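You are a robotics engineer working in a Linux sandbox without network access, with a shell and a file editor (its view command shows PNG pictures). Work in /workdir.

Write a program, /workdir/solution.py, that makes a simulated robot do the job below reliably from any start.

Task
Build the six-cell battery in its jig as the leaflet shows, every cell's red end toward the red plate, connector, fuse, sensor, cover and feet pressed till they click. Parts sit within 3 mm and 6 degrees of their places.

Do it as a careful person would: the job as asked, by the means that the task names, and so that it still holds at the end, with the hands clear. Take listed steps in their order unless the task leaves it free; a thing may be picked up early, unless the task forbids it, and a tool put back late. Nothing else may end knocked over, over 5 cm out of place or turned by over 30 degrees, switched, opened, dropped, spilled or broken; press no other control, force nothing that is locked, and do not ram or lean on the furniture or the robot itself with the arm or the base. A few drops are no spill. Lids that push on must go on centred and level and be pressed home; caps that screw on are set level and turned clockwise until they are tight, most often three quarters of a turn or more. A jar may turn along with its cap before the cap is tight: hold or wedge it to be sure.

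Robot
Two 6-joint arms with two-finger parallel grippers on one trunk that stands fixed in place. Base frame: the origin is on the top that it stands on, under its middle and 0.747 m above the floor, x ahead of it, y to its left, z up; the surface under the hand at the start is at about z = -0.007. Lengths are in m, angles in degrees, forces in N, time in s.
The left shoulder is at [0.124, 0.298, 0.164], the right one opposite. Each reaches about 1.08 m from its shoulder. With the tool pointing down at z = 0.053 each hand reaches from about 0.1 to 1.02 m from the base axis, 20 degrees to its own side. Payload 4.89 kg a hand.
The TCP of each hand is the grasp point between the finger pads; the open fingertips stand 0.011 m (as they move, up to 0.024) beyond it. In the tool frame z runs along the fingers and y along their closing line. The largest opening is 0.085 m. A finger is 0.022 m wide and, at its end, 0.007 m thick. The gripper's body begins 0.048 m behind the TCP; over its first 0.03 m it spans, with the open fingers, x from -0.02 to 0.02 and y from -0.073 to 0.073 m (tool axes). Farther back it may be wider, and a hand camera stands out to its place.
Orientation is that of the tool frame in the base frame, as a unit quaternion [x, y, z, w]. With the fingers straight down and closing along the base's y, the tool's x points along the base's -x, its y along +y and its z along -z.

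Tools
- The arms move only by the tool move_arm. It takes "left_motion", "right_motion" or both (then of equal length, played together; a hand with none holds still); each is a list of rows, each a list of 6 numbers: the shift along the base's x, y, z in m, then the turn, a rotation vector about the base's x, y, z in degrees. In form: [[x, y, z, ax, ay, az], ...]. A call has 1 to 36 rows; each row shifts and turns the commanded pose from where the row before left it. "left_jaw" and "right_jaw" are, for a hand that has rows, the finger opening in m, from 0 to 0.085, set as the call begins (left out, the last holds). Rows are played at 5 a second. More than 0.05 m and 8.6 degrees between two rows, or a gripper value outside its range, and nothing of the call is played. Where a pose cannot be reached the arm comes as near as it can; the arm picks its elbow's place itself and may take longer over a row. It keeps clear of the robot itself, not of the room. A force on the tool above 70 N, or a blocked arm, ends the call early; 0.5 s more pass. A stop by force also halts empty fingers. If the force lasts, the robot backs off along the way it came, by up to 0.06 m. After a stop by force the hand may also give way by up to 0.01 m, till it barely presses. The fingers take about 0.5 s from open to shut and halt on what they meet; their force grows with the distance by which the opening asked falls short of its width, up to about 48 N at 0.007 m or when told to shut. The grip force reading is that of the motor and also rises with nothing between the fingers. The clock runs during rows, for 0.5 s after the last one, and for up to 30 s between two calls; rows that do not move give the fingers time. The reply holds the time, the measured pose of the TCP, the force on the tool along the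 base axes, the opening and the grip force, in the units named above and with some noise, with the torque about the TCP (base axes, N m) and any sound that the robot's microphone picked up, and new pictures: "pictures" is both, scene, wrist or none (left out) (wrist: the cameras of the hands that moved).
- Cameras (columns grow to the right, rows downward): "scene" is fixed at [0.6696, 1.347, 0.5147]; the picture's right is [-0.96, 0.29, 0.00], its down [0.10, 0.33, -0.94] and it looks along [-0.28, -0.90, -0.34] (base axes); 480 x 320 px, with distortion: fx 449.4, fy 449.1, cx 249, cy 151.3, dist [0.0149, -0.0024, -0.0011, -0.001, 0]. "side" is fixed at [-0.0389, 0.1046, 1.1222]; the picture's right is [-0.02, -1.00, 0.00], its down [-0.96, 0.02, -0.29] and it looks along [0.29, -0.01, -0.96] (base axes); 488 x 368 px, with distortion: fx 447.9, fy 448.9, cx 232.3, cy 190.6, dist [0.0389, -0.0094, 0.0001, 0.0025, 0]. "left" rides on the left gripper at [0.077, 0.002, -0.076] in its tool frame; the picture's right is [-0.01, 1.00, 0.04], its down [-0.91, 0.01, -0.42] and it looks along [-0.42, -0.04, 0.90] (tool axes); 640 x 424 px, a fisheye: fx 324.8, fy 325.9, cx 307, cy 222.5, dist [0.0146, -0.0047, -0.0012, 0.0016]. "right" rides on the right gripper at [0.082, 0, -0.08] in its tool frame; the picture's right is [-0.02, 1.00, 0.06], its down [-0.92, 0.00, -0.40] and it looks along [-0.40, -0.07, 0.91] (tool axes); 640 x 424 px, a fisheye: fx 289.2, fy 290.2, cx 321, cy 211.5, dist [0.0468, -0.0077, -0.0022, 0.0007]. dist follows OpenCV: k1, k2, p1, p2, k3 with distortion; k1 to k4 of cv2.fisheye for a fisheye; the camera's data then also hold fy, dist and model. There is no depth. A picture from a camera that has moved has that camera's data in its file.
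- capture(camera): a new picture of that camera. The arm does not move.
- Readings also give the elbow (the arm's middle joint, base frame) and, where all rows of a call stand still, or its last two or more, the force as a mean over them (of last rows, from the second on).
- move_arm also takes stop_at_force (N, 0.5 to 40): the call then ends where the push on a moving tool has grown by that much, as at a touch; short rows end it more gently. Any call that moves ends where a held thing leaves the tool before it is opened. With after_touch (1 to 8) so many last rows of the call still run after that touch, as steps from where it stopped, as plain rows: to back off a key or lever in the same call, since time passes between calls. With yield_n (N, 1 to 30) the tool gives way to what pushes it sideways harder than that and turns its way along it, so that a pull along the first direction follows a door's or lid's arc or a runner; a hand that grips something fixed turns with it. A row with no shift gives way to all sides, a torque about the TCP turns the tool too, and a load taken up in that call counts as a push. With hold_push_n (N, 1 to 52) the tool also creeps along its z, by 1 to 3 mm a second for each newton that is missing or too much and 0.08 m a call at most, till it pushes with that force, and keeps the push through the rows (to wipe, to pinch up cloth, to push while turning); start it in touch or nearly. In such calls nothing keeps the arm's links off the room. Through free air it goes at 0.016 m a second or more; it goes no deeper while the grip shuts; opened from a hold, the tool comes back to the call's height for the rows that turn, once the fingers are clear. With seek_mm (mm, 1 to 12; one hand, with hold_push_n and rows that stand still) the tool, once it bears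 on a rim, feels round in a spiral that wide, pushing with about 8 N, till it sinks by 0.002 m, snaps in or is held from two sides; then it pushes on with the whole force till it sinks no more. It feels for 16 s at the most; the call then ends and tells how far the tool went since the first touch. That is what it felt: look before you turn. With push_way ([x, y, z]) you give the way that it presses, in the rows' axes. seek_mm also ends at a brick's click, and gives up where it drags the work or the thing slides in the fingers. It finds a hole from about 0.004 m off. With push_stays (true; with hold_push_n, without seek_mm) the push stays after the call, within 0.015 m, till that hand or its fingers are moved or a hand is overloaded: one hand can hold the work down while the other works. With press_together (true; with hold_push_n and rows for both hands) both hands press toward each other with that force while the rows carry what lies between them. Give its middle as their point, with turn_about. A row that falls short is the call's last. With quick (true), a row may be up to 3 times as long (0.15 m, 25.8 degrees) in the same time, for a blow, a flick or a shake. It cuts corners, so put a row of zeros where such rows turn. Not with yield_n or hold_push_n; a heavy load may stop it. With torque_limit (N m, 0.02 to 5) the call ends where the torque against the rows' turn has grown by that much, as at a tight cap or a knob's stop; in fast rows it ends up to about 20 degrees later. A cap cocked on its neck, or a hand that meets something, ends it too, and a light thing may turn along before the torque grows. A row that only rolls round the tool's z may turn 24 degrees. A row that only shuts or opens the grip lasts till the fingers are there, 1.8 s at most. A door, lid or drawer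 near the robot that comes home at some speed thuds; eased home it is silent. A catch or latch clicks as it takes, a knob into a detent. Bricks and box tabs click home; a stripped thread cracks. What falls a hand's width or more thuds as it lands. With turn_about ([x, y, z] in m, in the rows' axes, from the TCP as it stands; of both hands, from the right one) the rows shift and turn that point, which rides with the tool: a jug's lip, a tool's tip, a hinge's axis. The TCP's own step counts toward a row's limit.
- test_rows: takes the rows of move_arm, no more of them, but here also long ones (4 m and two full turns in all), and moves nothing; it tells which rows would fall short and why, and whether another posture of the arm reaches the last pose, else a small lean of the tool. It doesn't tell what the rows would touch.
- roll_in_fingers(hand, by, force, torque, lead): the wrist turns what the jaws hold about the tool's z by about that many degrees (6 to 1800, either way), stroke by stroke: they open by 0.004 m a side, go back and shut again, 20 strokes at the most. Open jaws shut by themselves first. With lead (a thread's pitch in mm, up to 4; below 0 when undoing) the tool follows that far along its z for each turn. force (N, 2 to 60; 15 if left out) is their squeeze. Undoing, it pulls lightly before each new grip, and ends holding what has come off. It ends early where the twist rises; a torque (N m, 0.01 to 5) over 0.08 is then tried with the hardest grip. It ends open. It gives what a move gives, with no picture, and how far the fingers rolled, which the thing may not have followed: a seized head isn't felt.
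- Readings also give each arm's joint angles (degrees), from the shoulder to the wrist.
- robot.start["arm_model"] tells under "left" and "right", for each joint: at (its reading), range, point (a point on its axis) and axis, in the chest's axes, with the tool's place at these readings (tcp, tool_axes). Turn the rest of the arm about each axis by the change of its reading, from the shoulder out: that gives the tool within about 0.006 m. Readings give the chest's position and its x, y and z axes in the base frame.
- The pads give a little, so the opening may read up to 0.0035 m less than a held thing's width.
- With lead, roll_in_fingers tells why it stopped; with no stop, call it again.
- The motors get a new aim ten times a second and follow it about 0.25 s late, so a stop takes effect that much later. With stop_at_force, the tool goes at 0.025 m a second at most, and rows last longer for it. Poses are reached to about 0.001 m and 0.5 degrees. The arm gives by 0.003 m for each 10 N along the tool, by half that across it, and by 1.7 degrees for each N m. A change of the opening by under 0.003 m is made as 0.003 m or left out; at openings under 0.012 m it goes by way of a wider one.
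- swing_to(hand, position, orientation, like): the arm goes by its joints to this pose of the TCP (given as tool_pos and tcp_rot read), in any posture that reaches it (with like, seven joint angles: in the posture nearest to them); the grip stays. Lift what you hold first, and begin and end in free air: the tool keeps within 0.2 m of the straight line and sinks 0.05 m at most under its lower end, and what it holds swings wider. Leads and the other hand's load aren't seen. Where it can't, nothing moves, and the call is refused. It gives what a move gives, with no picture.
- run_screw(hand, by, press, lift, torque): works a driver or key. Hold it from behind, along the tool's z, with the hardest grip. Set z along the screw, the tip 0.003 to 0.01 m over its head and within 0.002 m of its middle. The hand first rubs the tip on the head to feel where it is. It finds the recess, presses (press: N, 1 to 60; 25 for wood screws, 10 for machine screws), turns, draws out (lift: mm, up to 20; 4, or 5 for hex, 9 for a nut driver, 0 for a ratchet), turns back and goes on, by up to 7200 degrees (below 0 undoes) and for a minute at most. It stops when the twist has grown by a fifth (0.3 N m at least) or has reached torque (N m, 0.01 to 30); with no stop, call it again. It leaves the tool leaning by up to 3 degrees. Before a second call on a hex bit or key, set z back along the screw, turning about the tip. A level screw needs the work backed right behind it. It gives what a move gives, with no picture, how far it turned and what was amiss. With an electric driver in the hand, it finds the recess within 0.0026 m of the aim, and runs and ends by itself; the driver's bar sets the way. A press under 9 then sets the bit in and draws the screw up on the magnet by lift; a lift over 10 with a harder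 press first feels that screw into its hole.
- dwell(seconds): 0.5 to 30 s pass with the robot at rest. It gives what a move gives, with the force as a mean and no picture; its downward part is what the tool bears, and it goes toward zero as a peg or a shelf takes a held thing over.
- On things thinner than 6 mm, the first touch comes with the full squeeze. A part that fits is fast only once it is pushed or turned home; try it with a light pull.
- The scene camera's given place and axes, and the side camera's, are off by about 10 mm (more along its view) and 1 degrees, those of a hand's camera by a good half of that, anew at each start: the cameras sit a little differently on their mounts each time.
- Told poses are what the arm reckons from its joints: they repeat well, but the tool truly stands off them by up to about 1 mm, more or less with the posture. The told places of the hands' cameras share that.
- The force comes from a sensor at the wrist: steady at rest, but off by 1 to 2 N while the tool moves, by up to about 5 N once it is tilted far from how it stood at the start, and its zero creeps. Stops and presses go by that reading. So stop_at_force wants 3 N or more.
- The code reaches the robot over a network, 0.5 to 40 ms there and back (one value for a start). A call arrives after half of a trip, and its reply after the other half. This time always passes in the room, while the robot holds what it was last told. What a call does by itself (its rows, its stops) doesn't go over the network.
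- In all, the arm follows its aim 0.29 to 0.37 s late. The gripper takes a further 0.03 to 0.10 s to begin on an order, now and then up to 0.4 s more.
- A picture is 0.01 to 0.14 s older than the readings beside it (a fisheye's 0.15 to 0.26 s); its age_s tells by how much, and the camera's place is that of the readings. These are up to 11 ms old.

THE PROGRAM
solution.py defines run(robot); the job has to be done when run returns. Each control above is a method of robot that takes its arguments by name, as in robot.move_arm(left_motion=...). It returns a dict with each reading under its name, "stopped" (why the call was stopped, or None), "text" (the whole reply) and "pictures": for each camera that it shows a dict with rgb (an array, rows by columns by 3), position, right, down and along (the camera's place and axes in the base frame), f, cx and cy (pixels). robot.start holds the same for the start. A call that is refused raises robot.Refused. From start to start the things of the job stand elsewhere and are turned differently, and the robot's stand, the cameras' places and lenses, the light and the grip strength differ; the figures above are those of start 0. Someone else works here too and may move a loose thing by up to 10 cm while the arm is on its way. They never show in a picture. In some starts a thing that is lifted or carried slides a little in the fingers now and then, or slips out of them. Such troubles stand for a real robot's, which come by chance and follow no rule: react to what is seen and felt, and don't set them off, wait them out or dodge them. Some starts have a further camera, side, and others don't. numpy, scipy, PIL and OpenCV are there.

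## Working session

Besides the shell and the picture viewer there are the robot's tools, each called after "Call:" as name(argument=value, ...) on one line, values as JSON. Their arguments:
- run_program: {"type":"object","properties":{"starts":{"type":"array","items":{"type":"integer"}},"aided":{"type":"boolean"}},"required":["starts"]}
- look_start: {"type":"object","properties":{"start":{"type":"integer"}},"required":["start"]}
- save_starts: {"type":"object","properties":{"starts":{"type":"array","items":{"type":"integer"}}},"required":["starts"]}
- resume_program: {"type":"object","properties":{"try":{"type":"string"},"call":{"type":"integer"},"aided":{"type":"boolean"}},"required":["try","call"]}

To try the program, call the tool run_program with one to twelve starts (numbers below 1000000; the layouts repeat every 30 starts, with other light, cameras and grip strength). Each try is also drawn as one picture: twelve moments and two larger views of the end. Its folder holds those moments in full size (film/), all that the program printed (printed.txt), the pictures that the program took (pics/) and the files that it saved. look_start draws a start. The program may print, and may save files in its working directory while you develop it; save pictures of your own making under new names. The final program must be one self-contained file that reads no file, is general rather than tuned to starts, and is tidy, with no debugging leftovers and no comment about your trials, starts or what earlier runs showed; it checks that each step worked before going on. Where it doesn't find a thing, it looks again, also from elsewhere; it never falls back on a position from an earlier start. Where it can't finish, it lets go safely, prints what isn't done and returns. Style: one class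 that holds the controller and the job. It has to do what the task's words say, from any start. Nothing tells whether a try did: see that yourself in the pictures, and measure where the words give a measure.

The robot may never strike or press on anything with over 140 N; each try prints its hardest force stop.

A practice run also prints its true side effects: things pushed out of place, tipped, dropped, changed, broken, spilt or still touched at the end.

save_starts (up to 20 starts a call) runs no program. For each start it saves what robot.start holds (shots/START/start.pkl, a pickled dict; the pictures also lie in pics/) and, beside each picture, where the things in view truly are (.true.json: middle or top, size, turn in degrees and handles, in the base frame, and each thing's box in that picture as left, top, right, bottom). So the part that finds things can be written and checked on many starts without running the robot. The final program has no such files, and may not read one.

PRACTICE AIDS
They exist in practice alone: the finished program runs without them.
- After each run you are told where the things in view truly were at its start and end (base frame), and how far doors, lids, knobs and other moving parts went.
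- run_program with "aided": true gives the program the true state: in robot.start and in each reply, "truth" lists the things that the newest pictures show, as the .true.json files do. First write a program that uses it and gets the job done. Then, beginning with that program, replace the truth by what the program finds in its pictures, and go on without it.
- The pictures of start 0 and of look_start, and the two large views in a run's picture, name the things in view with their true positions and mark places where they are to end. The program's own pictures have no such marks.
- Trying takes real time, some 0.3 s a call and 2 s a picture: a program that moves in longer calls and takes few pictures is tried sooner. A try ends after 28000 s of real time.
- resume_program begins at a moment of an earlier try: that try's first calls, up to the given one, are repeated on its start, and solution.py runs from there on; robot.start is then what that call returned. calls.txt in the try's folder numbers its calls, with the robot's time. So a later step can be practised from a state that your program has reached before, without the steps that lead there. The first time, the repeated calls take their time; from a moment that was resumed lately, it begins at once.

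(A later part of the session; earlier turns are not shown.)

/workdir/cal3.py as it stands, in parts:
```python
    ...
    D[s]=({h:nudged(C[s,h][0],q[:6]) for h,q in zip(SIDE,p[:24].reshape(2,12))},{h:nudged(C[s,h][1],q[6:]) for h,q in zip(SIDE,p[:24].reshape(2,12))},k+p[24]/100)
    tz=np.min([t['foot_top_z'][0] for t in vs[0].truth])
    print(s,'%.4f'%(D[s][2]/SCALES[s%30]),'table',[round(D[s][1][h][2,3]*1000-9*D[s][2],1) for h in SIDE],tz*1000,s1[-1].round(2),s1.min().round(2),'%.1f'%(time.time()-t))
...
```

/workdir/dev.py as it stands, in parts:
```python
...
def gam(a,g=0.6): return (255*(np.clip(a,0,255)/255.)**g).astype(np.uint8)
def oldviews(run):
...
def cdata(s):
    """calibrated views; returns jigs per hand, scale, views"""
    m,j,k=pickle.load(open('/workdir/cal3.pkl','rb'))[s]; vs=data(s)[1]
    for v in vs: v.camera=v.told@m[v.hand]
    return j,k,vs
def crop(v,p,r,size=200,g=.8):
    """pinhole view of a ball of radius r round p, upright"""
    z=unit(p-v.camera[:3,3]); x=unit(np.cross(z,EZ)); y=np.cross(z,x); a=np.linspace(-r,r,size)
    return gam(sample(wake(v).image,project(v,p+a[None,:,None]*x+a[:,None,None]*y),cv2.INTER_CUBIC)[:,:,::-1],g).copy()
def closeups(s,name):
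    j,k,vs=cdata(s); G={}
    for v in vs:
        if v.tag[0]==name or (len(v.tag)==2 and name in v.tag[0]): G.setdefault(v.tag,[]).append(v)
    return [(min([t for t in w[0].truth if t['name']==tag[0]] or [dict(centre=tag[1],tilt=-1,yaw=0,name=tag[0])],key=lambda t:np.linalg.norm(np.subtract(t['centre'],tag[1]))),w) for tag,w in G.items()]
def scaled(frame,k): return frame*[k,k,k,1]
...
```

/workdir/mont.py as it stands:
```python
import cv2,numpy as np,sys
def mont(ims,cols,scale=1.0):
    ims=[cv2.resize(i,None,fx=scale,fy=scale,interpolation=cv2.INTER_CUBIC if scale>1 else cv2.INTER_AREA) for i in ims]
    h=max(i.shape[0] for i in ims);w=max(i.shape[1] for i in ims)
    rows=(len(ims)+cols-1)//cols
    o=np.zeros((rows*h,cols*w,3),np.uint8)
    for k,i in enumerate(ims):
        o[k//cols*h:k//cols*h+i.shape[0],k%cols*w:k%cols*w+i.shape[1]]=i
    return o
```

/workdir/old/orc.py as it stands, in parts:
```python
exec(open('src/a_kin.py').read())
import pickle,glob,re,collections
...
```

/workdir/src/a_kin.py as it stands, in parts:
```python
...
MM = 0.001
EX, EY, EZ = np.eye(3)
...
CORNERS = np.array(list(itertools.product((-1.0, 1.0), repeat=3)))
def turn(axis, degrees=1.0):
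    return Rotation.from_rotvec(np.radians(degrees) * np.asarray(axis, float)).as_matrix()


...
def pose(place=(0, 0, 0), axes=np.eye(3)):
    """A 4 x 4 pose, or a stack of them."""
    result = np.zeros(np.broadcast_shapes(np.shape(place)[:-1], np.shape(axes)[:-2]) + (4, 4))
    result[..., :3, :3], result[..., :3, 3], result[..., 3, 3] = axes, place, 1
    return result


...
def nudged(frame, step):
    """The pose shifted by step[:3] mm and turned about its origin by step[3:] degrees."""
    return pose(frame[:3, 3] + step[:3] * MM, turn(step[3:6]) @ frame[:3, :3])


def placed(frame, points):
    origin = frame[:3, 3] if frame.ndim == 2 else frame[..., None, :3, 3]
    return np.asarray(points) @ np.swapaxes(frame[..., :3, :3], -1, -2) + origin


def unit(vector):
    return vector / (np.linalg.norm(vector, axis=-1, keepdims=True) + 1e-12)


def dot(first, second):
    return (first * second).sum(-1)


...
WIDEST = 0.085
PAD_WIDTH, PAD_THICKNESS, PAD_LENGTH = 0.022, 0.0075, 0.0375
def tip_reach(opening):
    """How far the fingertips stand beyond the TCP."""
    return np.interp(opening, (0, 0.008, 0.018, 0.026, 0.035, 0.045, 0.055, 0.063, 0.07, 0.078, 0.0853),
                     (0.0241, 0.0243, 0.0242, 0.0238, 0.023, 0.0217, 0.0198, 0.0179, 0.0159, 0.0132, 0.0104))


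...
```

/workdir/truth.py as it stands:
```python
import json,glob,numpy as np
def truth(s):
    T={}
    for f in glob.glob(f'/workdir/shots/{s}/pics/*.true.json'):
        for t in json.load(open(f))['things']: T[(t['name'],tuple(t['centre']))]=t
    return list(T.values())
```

View /workdir/v/a.png

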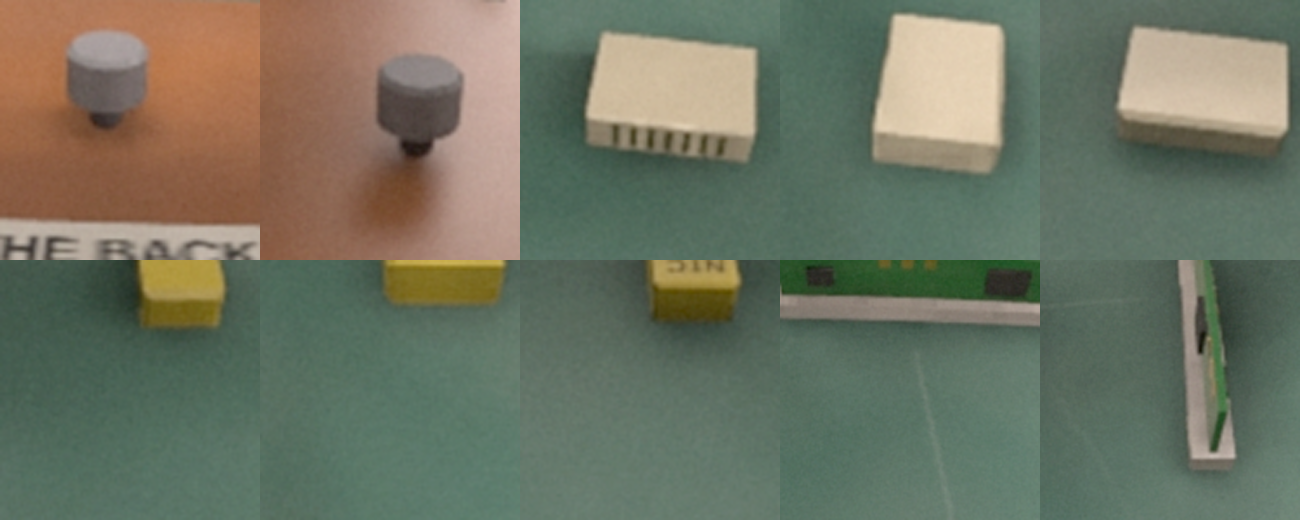

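```bash
cd /workdir && cat > src/b_shape.py <<'E'


# ---------------------------------------------------------------- solid models

MAP_CORNER, MAP_SHAPE = np.array([-0.3, -1.0]), (2000, 1300)


def block(xs, ys, zs, bevel=0.0):
    """The corners of a box, bevelled round its bottom; a bare number spans both ways."""
    xs, ys = (np.array(span if np.ndim(span) else (-span, span), float) for span in (xs, ys))
    inset = np.array([bevel, -bevel]) / 2
    return np.array(list(itertools.product(xs, ys, (zs[0] + bevel, zs[1])))
                    + list(itertools.product(xs + inset, ys + inset, zs[:1])))


def drum(rings, along=2, sides=24):
    """The corners of a round solid, from the (place, radius) of its rings."""
    angles = np.arange(sides) * 2 * np.pi / sides
    points = [(radius * np.cos(a), radius * np.sin(a), place) for place, radius in rings for a in angles]
    return np.roll(points, along - 2, axis=1)


def outline(xs, ys, z):
    return np.array([(xs[i], ys[k], z) for i, k in ((0, 0), (1, 0), (1, 1), (0, 1), (0, 0))])


def lattice(xs, ys, zs, step):
    """Evenly spread points over three spans; a bare number is a single place."""
    lines = [np.linspace(*span, int(abs(span[1] - span[0]) / step) + 2) if np.ndim(span) else [span] for span in (xs, ys, zs)]
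    return np.array(list(itertools.product(*lines)), float)


def inside(planes, points):
    return (points @ planes[:, :3].T + planes[:, 3]).max(-1) < 0


def build_model(solids, marks=(), prints=(), scale=1.0, piece=4.0, facing=EZ, origin=(0, 0, 0)):
    """Edge pieces and coloured surface points of a union of convex (colour, corners) solids.

    Marks are lines, and prints are (colour, outline) rectangles, on faces that look the way of facing.
    """
    hulls = [ConvexHull(corners) for _, corners in solids]
    planes = [np.unique(hull.equations.round(7), axis=0) for hull in hulls]
    patch = sum(hull.area for hull in hulls) / 160
    pieces, samples = [], []
    chance = np.random.default_rng(0)

    def cut(start, end, fewest):
        count = max(int(np.linalg.norm(end - start) / piece + 0.6), fewest)
        return [(start + (end - start) * (k + 0.5) / count, (end - start) / count) for k in range(count)]

    for index, ((colour, corners), hull) in enumerate(zip(solids, hulls)):
        others = [(solids[k][0], planes[k]) for k in range(len(solids)) if k != index]
        for face, neighbours in enumerate(hull.neighbors):
            for k, neighbour in enumerate(neighbours):
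                first, second = hull.equations[[face, neighbour], :3]
                if neighbour < face or first @ second > 0.9999:
                    continue
                beside = 0.02 * unit(np.array([first - second, second - first])) + 0.002 * unit(first + second)
                for middle, span in cut(*corners[np.delete(hull.simplices[face], k)], 0):
                    buried = any(inside(other, np.vstack([middle + beside, middle + 0.02 * unit(first + second)])).all()
                                 or (name == colour and inside(other, middle + beside).any()) for name, other in others)
                    if not buried:
                        pieces.append((middle, span, first, second))
        triangles = corners[hull.simplices]
        areas = np.linalg.norm(np.cross(triangles[:, 1] - triangles[:, 0], triangles[:, 2] - triangles[:, 0]), axis=1) / 2
        for face in np.searchsorted(areas.cumsum(), np.arange(patch / 2, 0.999 * hull.area, patch)):
            point, normal = chance.dirichlet((1.3, 1.3, 1.3)) @ triangles[face], hull.equations[face, :3]
            printed = [name for name, rim in prints if normal @ facing > 0.9 and (rim[0] < point)[:2].all() and (point < rim[2])[:2].all()]
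            if not any(inside(other, point + 0.02 * normal) for _, other in others):
                samples.append(((printed + [colour])[0], point, normal))
    for line in list(marks) + [rim for _, rim in prints]:
        for start, end in zip(line, line[1:]):
            pieces += [(middle, span, facing, facing) for middle, span in cut(start, end, 1)]
    size = scale * MM
    middles, spans, firsts, seconds = map(np.array, zip(*pieces))
    colours, points, normals = map(np.array, zip(*samples))
    bodies = [(corners - origin) * size for _, corners in solids]
    bend = dot(firsts, seconds)
    return Record(middles=(middles - origin) * size, spans=spans * size, firsts=firsts, seconds=seconds,
                  smooth=(bend > 0.85) & (bend < 0.9999), colours=colours, points=(points - origin) * size,
                  normals=normals, patch=patch, bodies=bodies, corners=np.vstack(bodies), half=np.vstack(bodies).max(0),
                  planes=[np.c_[each[:, :3], (each[:, 3] + each[:, :3] @ origin) * size] for each in planes])


def stamp(relief, model, frame):
    """Raises a height map, with one cell to the millimetre, to the top of a model."""
    for corners, planes in zip(model.bodies, model.planes):
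        cells = (placed(frame, corners)[:, :2] - MAP_CORNER) / MM
        (x0, y0), (x1, y1) = np.clip([cells.min(0), cells.max(0) + 2], 0, MAP_SHAPE[::-1]).astype(int)
        planes = planes @ np.linalg.inv(frame)
        spots = np.stack(np.meshgrid(np.arange(x0, x1), np.arange(y0, y1)), -1) * MM + MAP_CORNER
        rise = np.where(np.abs(planes[:, 2]) < 1e-6, 1e-6, planes[:, 2])
        heights = -(spots @ planes[:, :2].T + planes[:, 3]) / rise
        top, bottom = heights[..., rise > 0].min(-1), heights[..., rise < 0].max(-1)
        relief[y0:y1, x0:x1] = np.maximum(relief[y0:y1, x0:x1], np.where(top > bottom, top, -1))


def under(chart, points):
    """The values of a map of the bench under points."""
    cells = np.clip((points[..., :2] - MAP_CORNER) / MM + 0.5, 0, np.array(MAP_SHAPE[::-1]) - 1).astype(int)
    return chart[cells[..., 1], cells[..., 0]]


def widened(chart, reach):
    """The largest value within so many cells."""
    return cv2.dilate(chart, cv2.getStructuringElement(cv2.MORPH_ELLIPSE, (2 * reach + 1,) * 2))


def gripper_solids(opening):
    """Pads, fingers, linkage and palm in the tool frame, in millimetres."""
    gap, tip = opening / 2 / MM, tip_reach(opening) / MM
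    pad = block(11, (gap, gap + PAD_THICKNESS / MM), (tip - PAD_LENGTH / MM, tip))
    finger = np.vstack([block(7, (gap + 7, gap + 11.5), (tip - 8, tip - 7)), block(8, (gap + 7, gap + 15), (tip - 39, tip - 38))])
    linkage = np.vstack([block(15, (gap + 2, gap + 22), (tip - 40, tip - 38.5)), block(20, (0, 0.4 * gap + 57), (-75, tip - 62))])
    return [("black", corners * [1, side, 1]) for side in (1, -1) for corners in (pad, finger, linkage)] + [
        ("black", block(38, 45, (-100, -66)))]


def pad_model():
    """The lines that the hand camera sees on the pads of the open fingers."""
    lines = [np.roll(outline((44.22, 49.38), (-26.61, 7.78), 11), 1, axis=1),
             np.array([(8, 42.82, 11.01), (-11.03, 42.82, 11.01), (-11.03, 42.82, -20)])]
    return build_model(gripper_solids(WIDEST)[-1:], [line * [1, side, 1] for line in lines for side in (1, -1)], facing=EX)
E
cat > src/c_parts.py <<'E'


# ---------------------------------------------------------------- the kit, at its nominal size

JIG_HALF, TRAY_HALF = np.array([139.62, 54.59]), np.array([139.7, 129.7])
JIG_HEIGHT, TRAY_HEIGHT = 0.010, 0.006
JIG_LABEL = (-75.36, 75.36), (-51.54, -38.2)
BAYS, ROWS, CHANNEL = (-71.3, 0, 71.3), (-16.3, 5.3), 21.6
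STEPS = (("shell",), ("minus plate", "link plate", "plus plate"), ("board", "connector", "fuse", "sensor"),
         ("cell",), ("cover",), ("foot",))

# hue, its latitude, and the ranges of saturation and of brightness against white
COLOURS = {"blue": (208, 16, 0.35, 1, 0.15, 3), "red": (0, 18, 0.42, 1, 0.15, 3), "orange": (24, 11, 0.42, 1, 0.2, 3),
           "yellow": (52, 14, 0.48, 1, 0.2, 3), "cream": (50, 25, 0.1, 0.38, 0.3, 3), "green": (135, 25, 0.3, 1, 0.08, 0.9),
           "white": (0, 180, 0, 0.2, 0.35, 3), "grey": (0, 180, 0, 0.16, 0.18, 0.8), "metal": (0, 180, 0, 0.25, 0.1, 3),
           "slate": (0, 180, 0, 0.18, 0.05, 0.6), "black": (0, 180, 0, 0.2, 0, 0.45)}


def jig_model():
    """The jig, from the middle of its top face; x runs to the plus end, y to the back."""
    solids = [("orange", block(*JIG_HALF, (-9, 0)))]
    for mirror in CORNERS[1::2]:
        solids += [("black", block((113.28, 119.26), (13.58, 35.54), (0, 3.8)) * mirror),
                   ("black", block((97.3, 113.28), (29.56, 35.54), (0, 3.8)) * mirror)]
    return build_model(solids, [outline(*JIG_LABEL, 0.1)], piece=7)


def tray_model(hand):
    """The tray on that hand's side with its empty nests, from the middle of its top face."""
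    if hand == "left":
        nests = [block(6.5, 3.5, (0, 3)) + (x, y, 0) for x in (-90, -30, 30, 90) for y in (-67.5, -108)]
    else:
        nests = [block(2.9, 3, (0, 5)) + (41.8 * k + x, y, 0) for k in np.arange(-2.5, 3) for x in (-9, 9) for y in (41, 91)]
        nests += [block(6, 6, (0, 8)) + (x, -20, 0) for x in (40, 95)]
        nests += [block(3.3, 7.3, (0, 3)) + (x, -20, 0) for x in (-100.2, -20)]
        nests += [block(3.3, 7.3, (0, 3)) + (x, -85, 0) for x in (-99.2, -71, -23.1, -7, 38.9, 51.1)]
    return build_model([("white", block(*TRAY_HALF, (-6, 0)))] + [("grey", nest) for nest in nests], piece=7)


def leaflet_model():
    """The leaflet on its stand, from the middle of its front edge on the table."""
    sheet = block(204, (0, 290), (-2, 0)) @ turn(EX, 60.7).T + (0, 0, 2)
    return build_model([("white", sheet), ("grey", block(204, (2, 186), (0, 3)))], piece=12)


def shell_solids():
    walls = [block(112.4, 28.95, (0, 2)), block(110, (15.13, 17.18), (1, 10.9))]
    for side in (1, -1):
        post = np.vstack([block((109.45, 112.4), (17.9, 26), (0, 16)), block((110.5, 112.4), (19.5, 24.5), (16, 19))])
        walls += [block(112.4, (26.04, 28.95), (0, 10.9)) * [1, side, 1], post * [side, 1, 1],
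                  block((109.45, 112.4), 28.95, (0, 10.9)) * [side, 1, 1]]
    walls += [block((bay - 32.9, bay + 32.9), (-6.62, -4.41), (1, 9.6)) for bay in BAYS]
    walls += [block(xs, (16, 27), (1, 9.85))
              for xs in ((-87.6, -84.3), (-3.15, 3.45), (32.6, 39.6), (56.45, 63.65), (76.4, 79.9))]
    return [("slate", wall) for wall in walls]


def part_kinds(scale):
    """What is known of each kind of part, in a frame at its middle with z up as it is fitted.

    rests: attitudes in which it lies; twins: turns that leave it the same; flips: turns that leave
    its outline the same; sign: the lettered patch, with its normal, that tells those apart;
    grips: (heading of the closing line, width, half length and height span of the gripped face);
    seats: (x, y, height of its bottom, heading) in the shell.
    """
    level, half_turn = np.eye(3), turn(EZ, 180)
    lying, on_end = turn(EX, 90), turn(EY, 90)
    kinds = {}

    def add(name, solids, grips, seats, rests=(level,), twins=(level,), flips=(level,), sign=None, clicks=False, **drawing):
        rise = max(corners[:, 2].max() for _, corners in solids) / 2
        size = scale * MM
        kinds[name] = Record(
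            name=name, colour=solids[0][0], model=build_model(solids, scale=scale, origin=rise * EZ, **drawing),
            rests=rests, twins=twins, flips=flips, sign=sign and ((sign[0] - rise * EZ) * size, sign[1]), clicks=clicks,
            grips=[(way, width * size, length * size, (np.array(span) - rise) * size) for way, width, length, span in grips],
            seats=[pose(np.array([x, y, z + rise - 9.5]) * size, turn(EZ, way)) for x, y, z, way in seats])

    add("shell", shell_solids(), [(90, 58, 60, (0, 11))], [(0, 0, 0, 0)], flips=(level, half_turn), piece=6)
    for name, colour, places in (("minus", "black", (-106.9,)), ("link", "white", (-35.65, 35.65)), ("plus", "red", (106.9,))):
        add(name + " plate", [(colour, block(20.05, 2.5, (0, 17), 2)), ("metal", block(17.2, 2.55, (4.5, 14.8)))],
            [(90, 5, 20, (2, 17)), (0, 40.1, 2.5, (2, 17))], [(x, -5.5, 2, 90) for x in places],
            rests=(level, lying), twins=(level, half_turn), flips=(level, turn(EY, 180)), piece=3)
    add("board", [("white", block(40.1, 3.95, (0, 4), 1.6)), ("green", block(39.1, 0.8, (3.5, 18)))],
        [(90, 1.6, 39, (5, 18)), (0, 78.2, 0.8, (4, 18))], [(-43.7, CHANNEL, 2, 0)],
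        rests=(level, turn(EX, 100)), twins=(level, half_turn))
    for name, colour, half, height, x, flips, sign in (
            ("connector", "cream", 14.05, 21, (0, 180), (lattice((-9, 9), (-1.2, 1.2), 21, 0.6), EZ)),
            ("fuse", "orange", 8, 17.5, (0, 90, 180, 270), (lattice((-4, 4), 3.95, (12.5, 15), 0.6), EY)),
            ("sensor", "yellow", 6, 17.5, (0, 180), (lattice((-3.5, 3.5), 3.95, (12.5, 15), 0.6), EY))) and (
            ("connector", "cream", 14.05, 21, 18, (0, 180), (lattice((-9, 9), (-1.2, 1.2), 21, 0.6), EZ)),
            ("fuse", "orange", 8, 17.5, 48, (0, 90, 180, 270), (lattice((-4, 4), 3.95, (12.5, 15), 0.6), EY)),
            ("sensor", "yellow", 6, 17.5, 70, (0, 180), (lattice((-3.5, 3.5), 3.95, (12.5, 15), 0.6), EY))):
        add(name, [(colour, block(half, 3.95, (0, height), 1.6))],
            [(90, 7.9, half, (1.6, height)), (0, 2 * half, 3.95, (1.6, height))], [(x, CHANNEL, 2, 0)],
            rests=(level, lying, on_end), twins=(level, half_turn), flips=[turn(EY, flip) for flip in flips],
            sign=sign, clicks=True, piece=2.5)
    add("cell", [("blue", drum([(-32, 9.13), (18.3, 9.13)], 0) + 9.13 * EZ), ("red", drum([(18.3, 9.13), (32, 9.13)], 0) + 9.13 * EZ)],
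        [(90, 18.2, 32, (7.5, 10.5)), (0, 65, 6, (3, 17))], [(x, y, 2, 0) for y in ROWS[::-1] for x in BAYS], piece=4.5)
    hole = np.roll(drum([(12.3, 3.2), (12.3, 3.2)], sides=8), 1, axis=0)[:9]
    add("cover", [("black", block(112.35, 28.9, (0, 12.25)))], [(90, 58, 60, (0, 12.25))], [(0, 0, 11, 0)],
        flips=(level, half_turn), clicks=True, piece=6, prints=[("white", outline((-60.18, 60.18), (-24.22, 12.07), 12.3))],
        marks=[outline((3, 33), (17.3, 25.9), 12.3)] + [hole + (x, CHANNEL, 0) for x in (-93, 93)])
    add("foot", [("grey", drum([(7.3, 7), (15.3, 6.9)], sides=16)), ("slate", drum([(0, 2.2), (2, 3), (7.3, 3)], sides=12))],
        [(way, 14, 1.5, (7.3, 15)) for way in range(0, 180, 20)], [(x, CHANNEL, 15.95, 0) for x in (-93, 93)],
        rests=(level, turn(EY, 90), turn(EY, 57)), twins=[turn(EZ, way) for way in range(0, 360, 30)], clicks=True, piece=3)
    return kinds
E
python - <<'E'
s=open('src/c_parts.py').read()
a=s.index('            ("connector", "cream", 14.05, 21, (0, 180)'); b=s.index('            ("connector", "cream", 14.05, 21, 18')
open('src/c_parts.py','w').write(s[:a]+s[b:])
s=open('src/a_kin.py').read()
s=s.replace('''def placed(''','''def scaled(frame, factor):
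    return frame * [factor, factor, factor, 1]


def placed(''')
s=s.replace('''    """The pose shifted by step[:3] mm and turned about its origin by step[3:] degrees."""
    return pose(frame[:3, 3] + step[:3] * MM, turn(step[3:6]) @ frame[:3, :3])''','''    """The pose shifted by step[:3] mm and turned about its origin by step[3:6] degrees."""
    return pose(frame[..., :3, 3] + step[..., :3] * MM, turn(step[..., 3:6]) @ frame[..., :3, :3])''')
open('src/a_kin.py','w').write(s)
E
cat > t1.py <<'E'
from dev import *
t=time.time(); K=part_kinds(1.); print(time.time()-t)
for k in K.values(): print(k.name,len(k.model.middles),k.model.smooth.sum(),len(k.model.points),k.model.half*1000,dict(zip(*map(lambda a:a.tolist(),np.unique(k.model.colours,return_counts=True)))))
vs=oldviews('006_start0'); ims=[]
for i in (0,2,3,4):
    a=gam(vs[i].image[:,:,::-1],.5).copy(); cv2.drawContours(a,cv2.findContours((vs[i].clear<.5).astype(np.uint8),cv2.RETR_LIST,1)[0],-1,(255,0,255)); ims.append(a[230:])
cv2.imwrite('v/a.png',mont(ims,2))
E
python t1.py
```

```text
0.2558562755584717
shell 620 6 140 [112.4   28.95   9.5 ] {'slate': 140}
minus plate 176 30 99 [20.05  2.55  8.5 ] {'black': 62, 'metal': 37}
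link plate 176 30 99 [20.05  2.55  8.5 ] {'metal': 37, 'white': 62}
plus plate 176 30 99 [20.05  2.55  8.5 ] {'metal': 37, 'red': 62}
board 198 44 150 [40.1   3.95  9.  ] {'green': 88, 'white': 62}
connector 120 28 160 [14.05  3.95 10.5 ] {'cream': 160}
fuse 86 20 160 [8.   3.95 8.75] {'orange': 160}
sensor 74 16 160 [6.   3.95 8.75] {'yellow': 160}
cell 432 336 143 [32.    9.13  9.13] {'blue': 108, 'red': 35}
cover 282 0 160 [112.35  28.9    6.12] {'black': 137, 'white': 23}
foot 140 96 150 [7.   7.   7.65] {'grey': 121, 'slate': 29}
```

View /workdir/v/a.png

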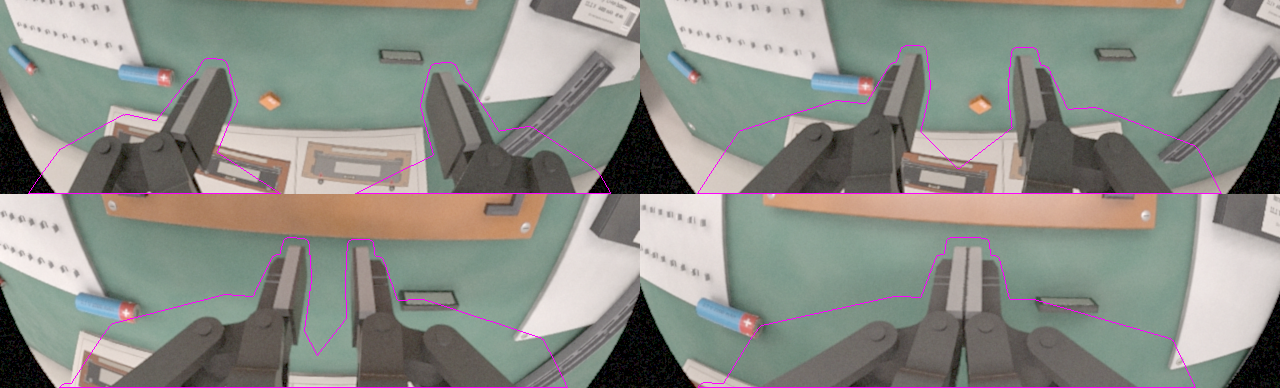

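```bash
cd /workdir && wc -l src/* && python -c "
from dev import *
print(len(part_kinds(1.)), tray_model('right').half, leaflet_model().half)"
```

```text
  187 src/a_kin.py
  124 src/b_shape.py
  104 src/c_parts.py
  134 src/d_vis.py
  549 total
11 [0.14 0.13 0.01] [0.2  0.19 0.25]
```

```bash
cd /workdir && cat > t1.py <<'E'
from dev import *
for s in range(30):
    T=truth(s); lv=np.min([t['foot_top_z'][0] for t in T if t['tilt']==0 and 'cell' not in t['name']] or [9])
    for t in T:
        x,y,z=t['centre']
        if x<.178 and .31<abs(y)<.53: print(s,lv,t['name'],t['centre'],t['tilt'],t['foot_top_z'])
ims=[]
for s,n,i in ((34,'cell',(.152,-.367)),(37,'cover',(.266,.325)),(40,'cell',(.177,-.425)),(31,'plus',(.14,.304)),(33,'fuse',(.079,0))):
    t,w=min(closeups(s,n),key=lambda c:np.hypot(*np.subtract(c[0]['centre'][:2],i)))
    if np.hypot(*np.subtract(t['centre'][:2],i))>.02: w=[min(cdata(s)[2],key=lambda v:np.linalg.norm(v.camera[:3,3]-[*i,0]))]
    ims.append(crop(w[0],np.r_[i,0]-([.08,0,0] if n=='cover' else np.zeros(3)),.08,300,.6))
cv2.imwrite('v/a.png',mont(ims,5))
E
python t1.py
```

```text
4 -0.002 battery cell [0.144, -0.372, 0.008] 101 [-0.004, 0.019]
10 -0.009 battery cell [0.177, -0.425, 0.006] 0 [-0.003, 0.015]
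12 -0.004 thermal fuse [0.167, -0.481, 0.0] 90 [-0.004, 0.004]
18 -0.005 battery cell [0.172, -0.371, 0.007] 6 [-0.005, 0.019]
18 -0.005 thermal fuse [0.159, -0.491, -0.001] 90 [-0.005, 0.003]
21 -0.006 link plate [0.174, 0.337, 0.002] 0 [-0.006, 0.01]
23 -0.002 link plate [0.169, 0.365, 0.006] 0 [-0.002, 0.014]
```

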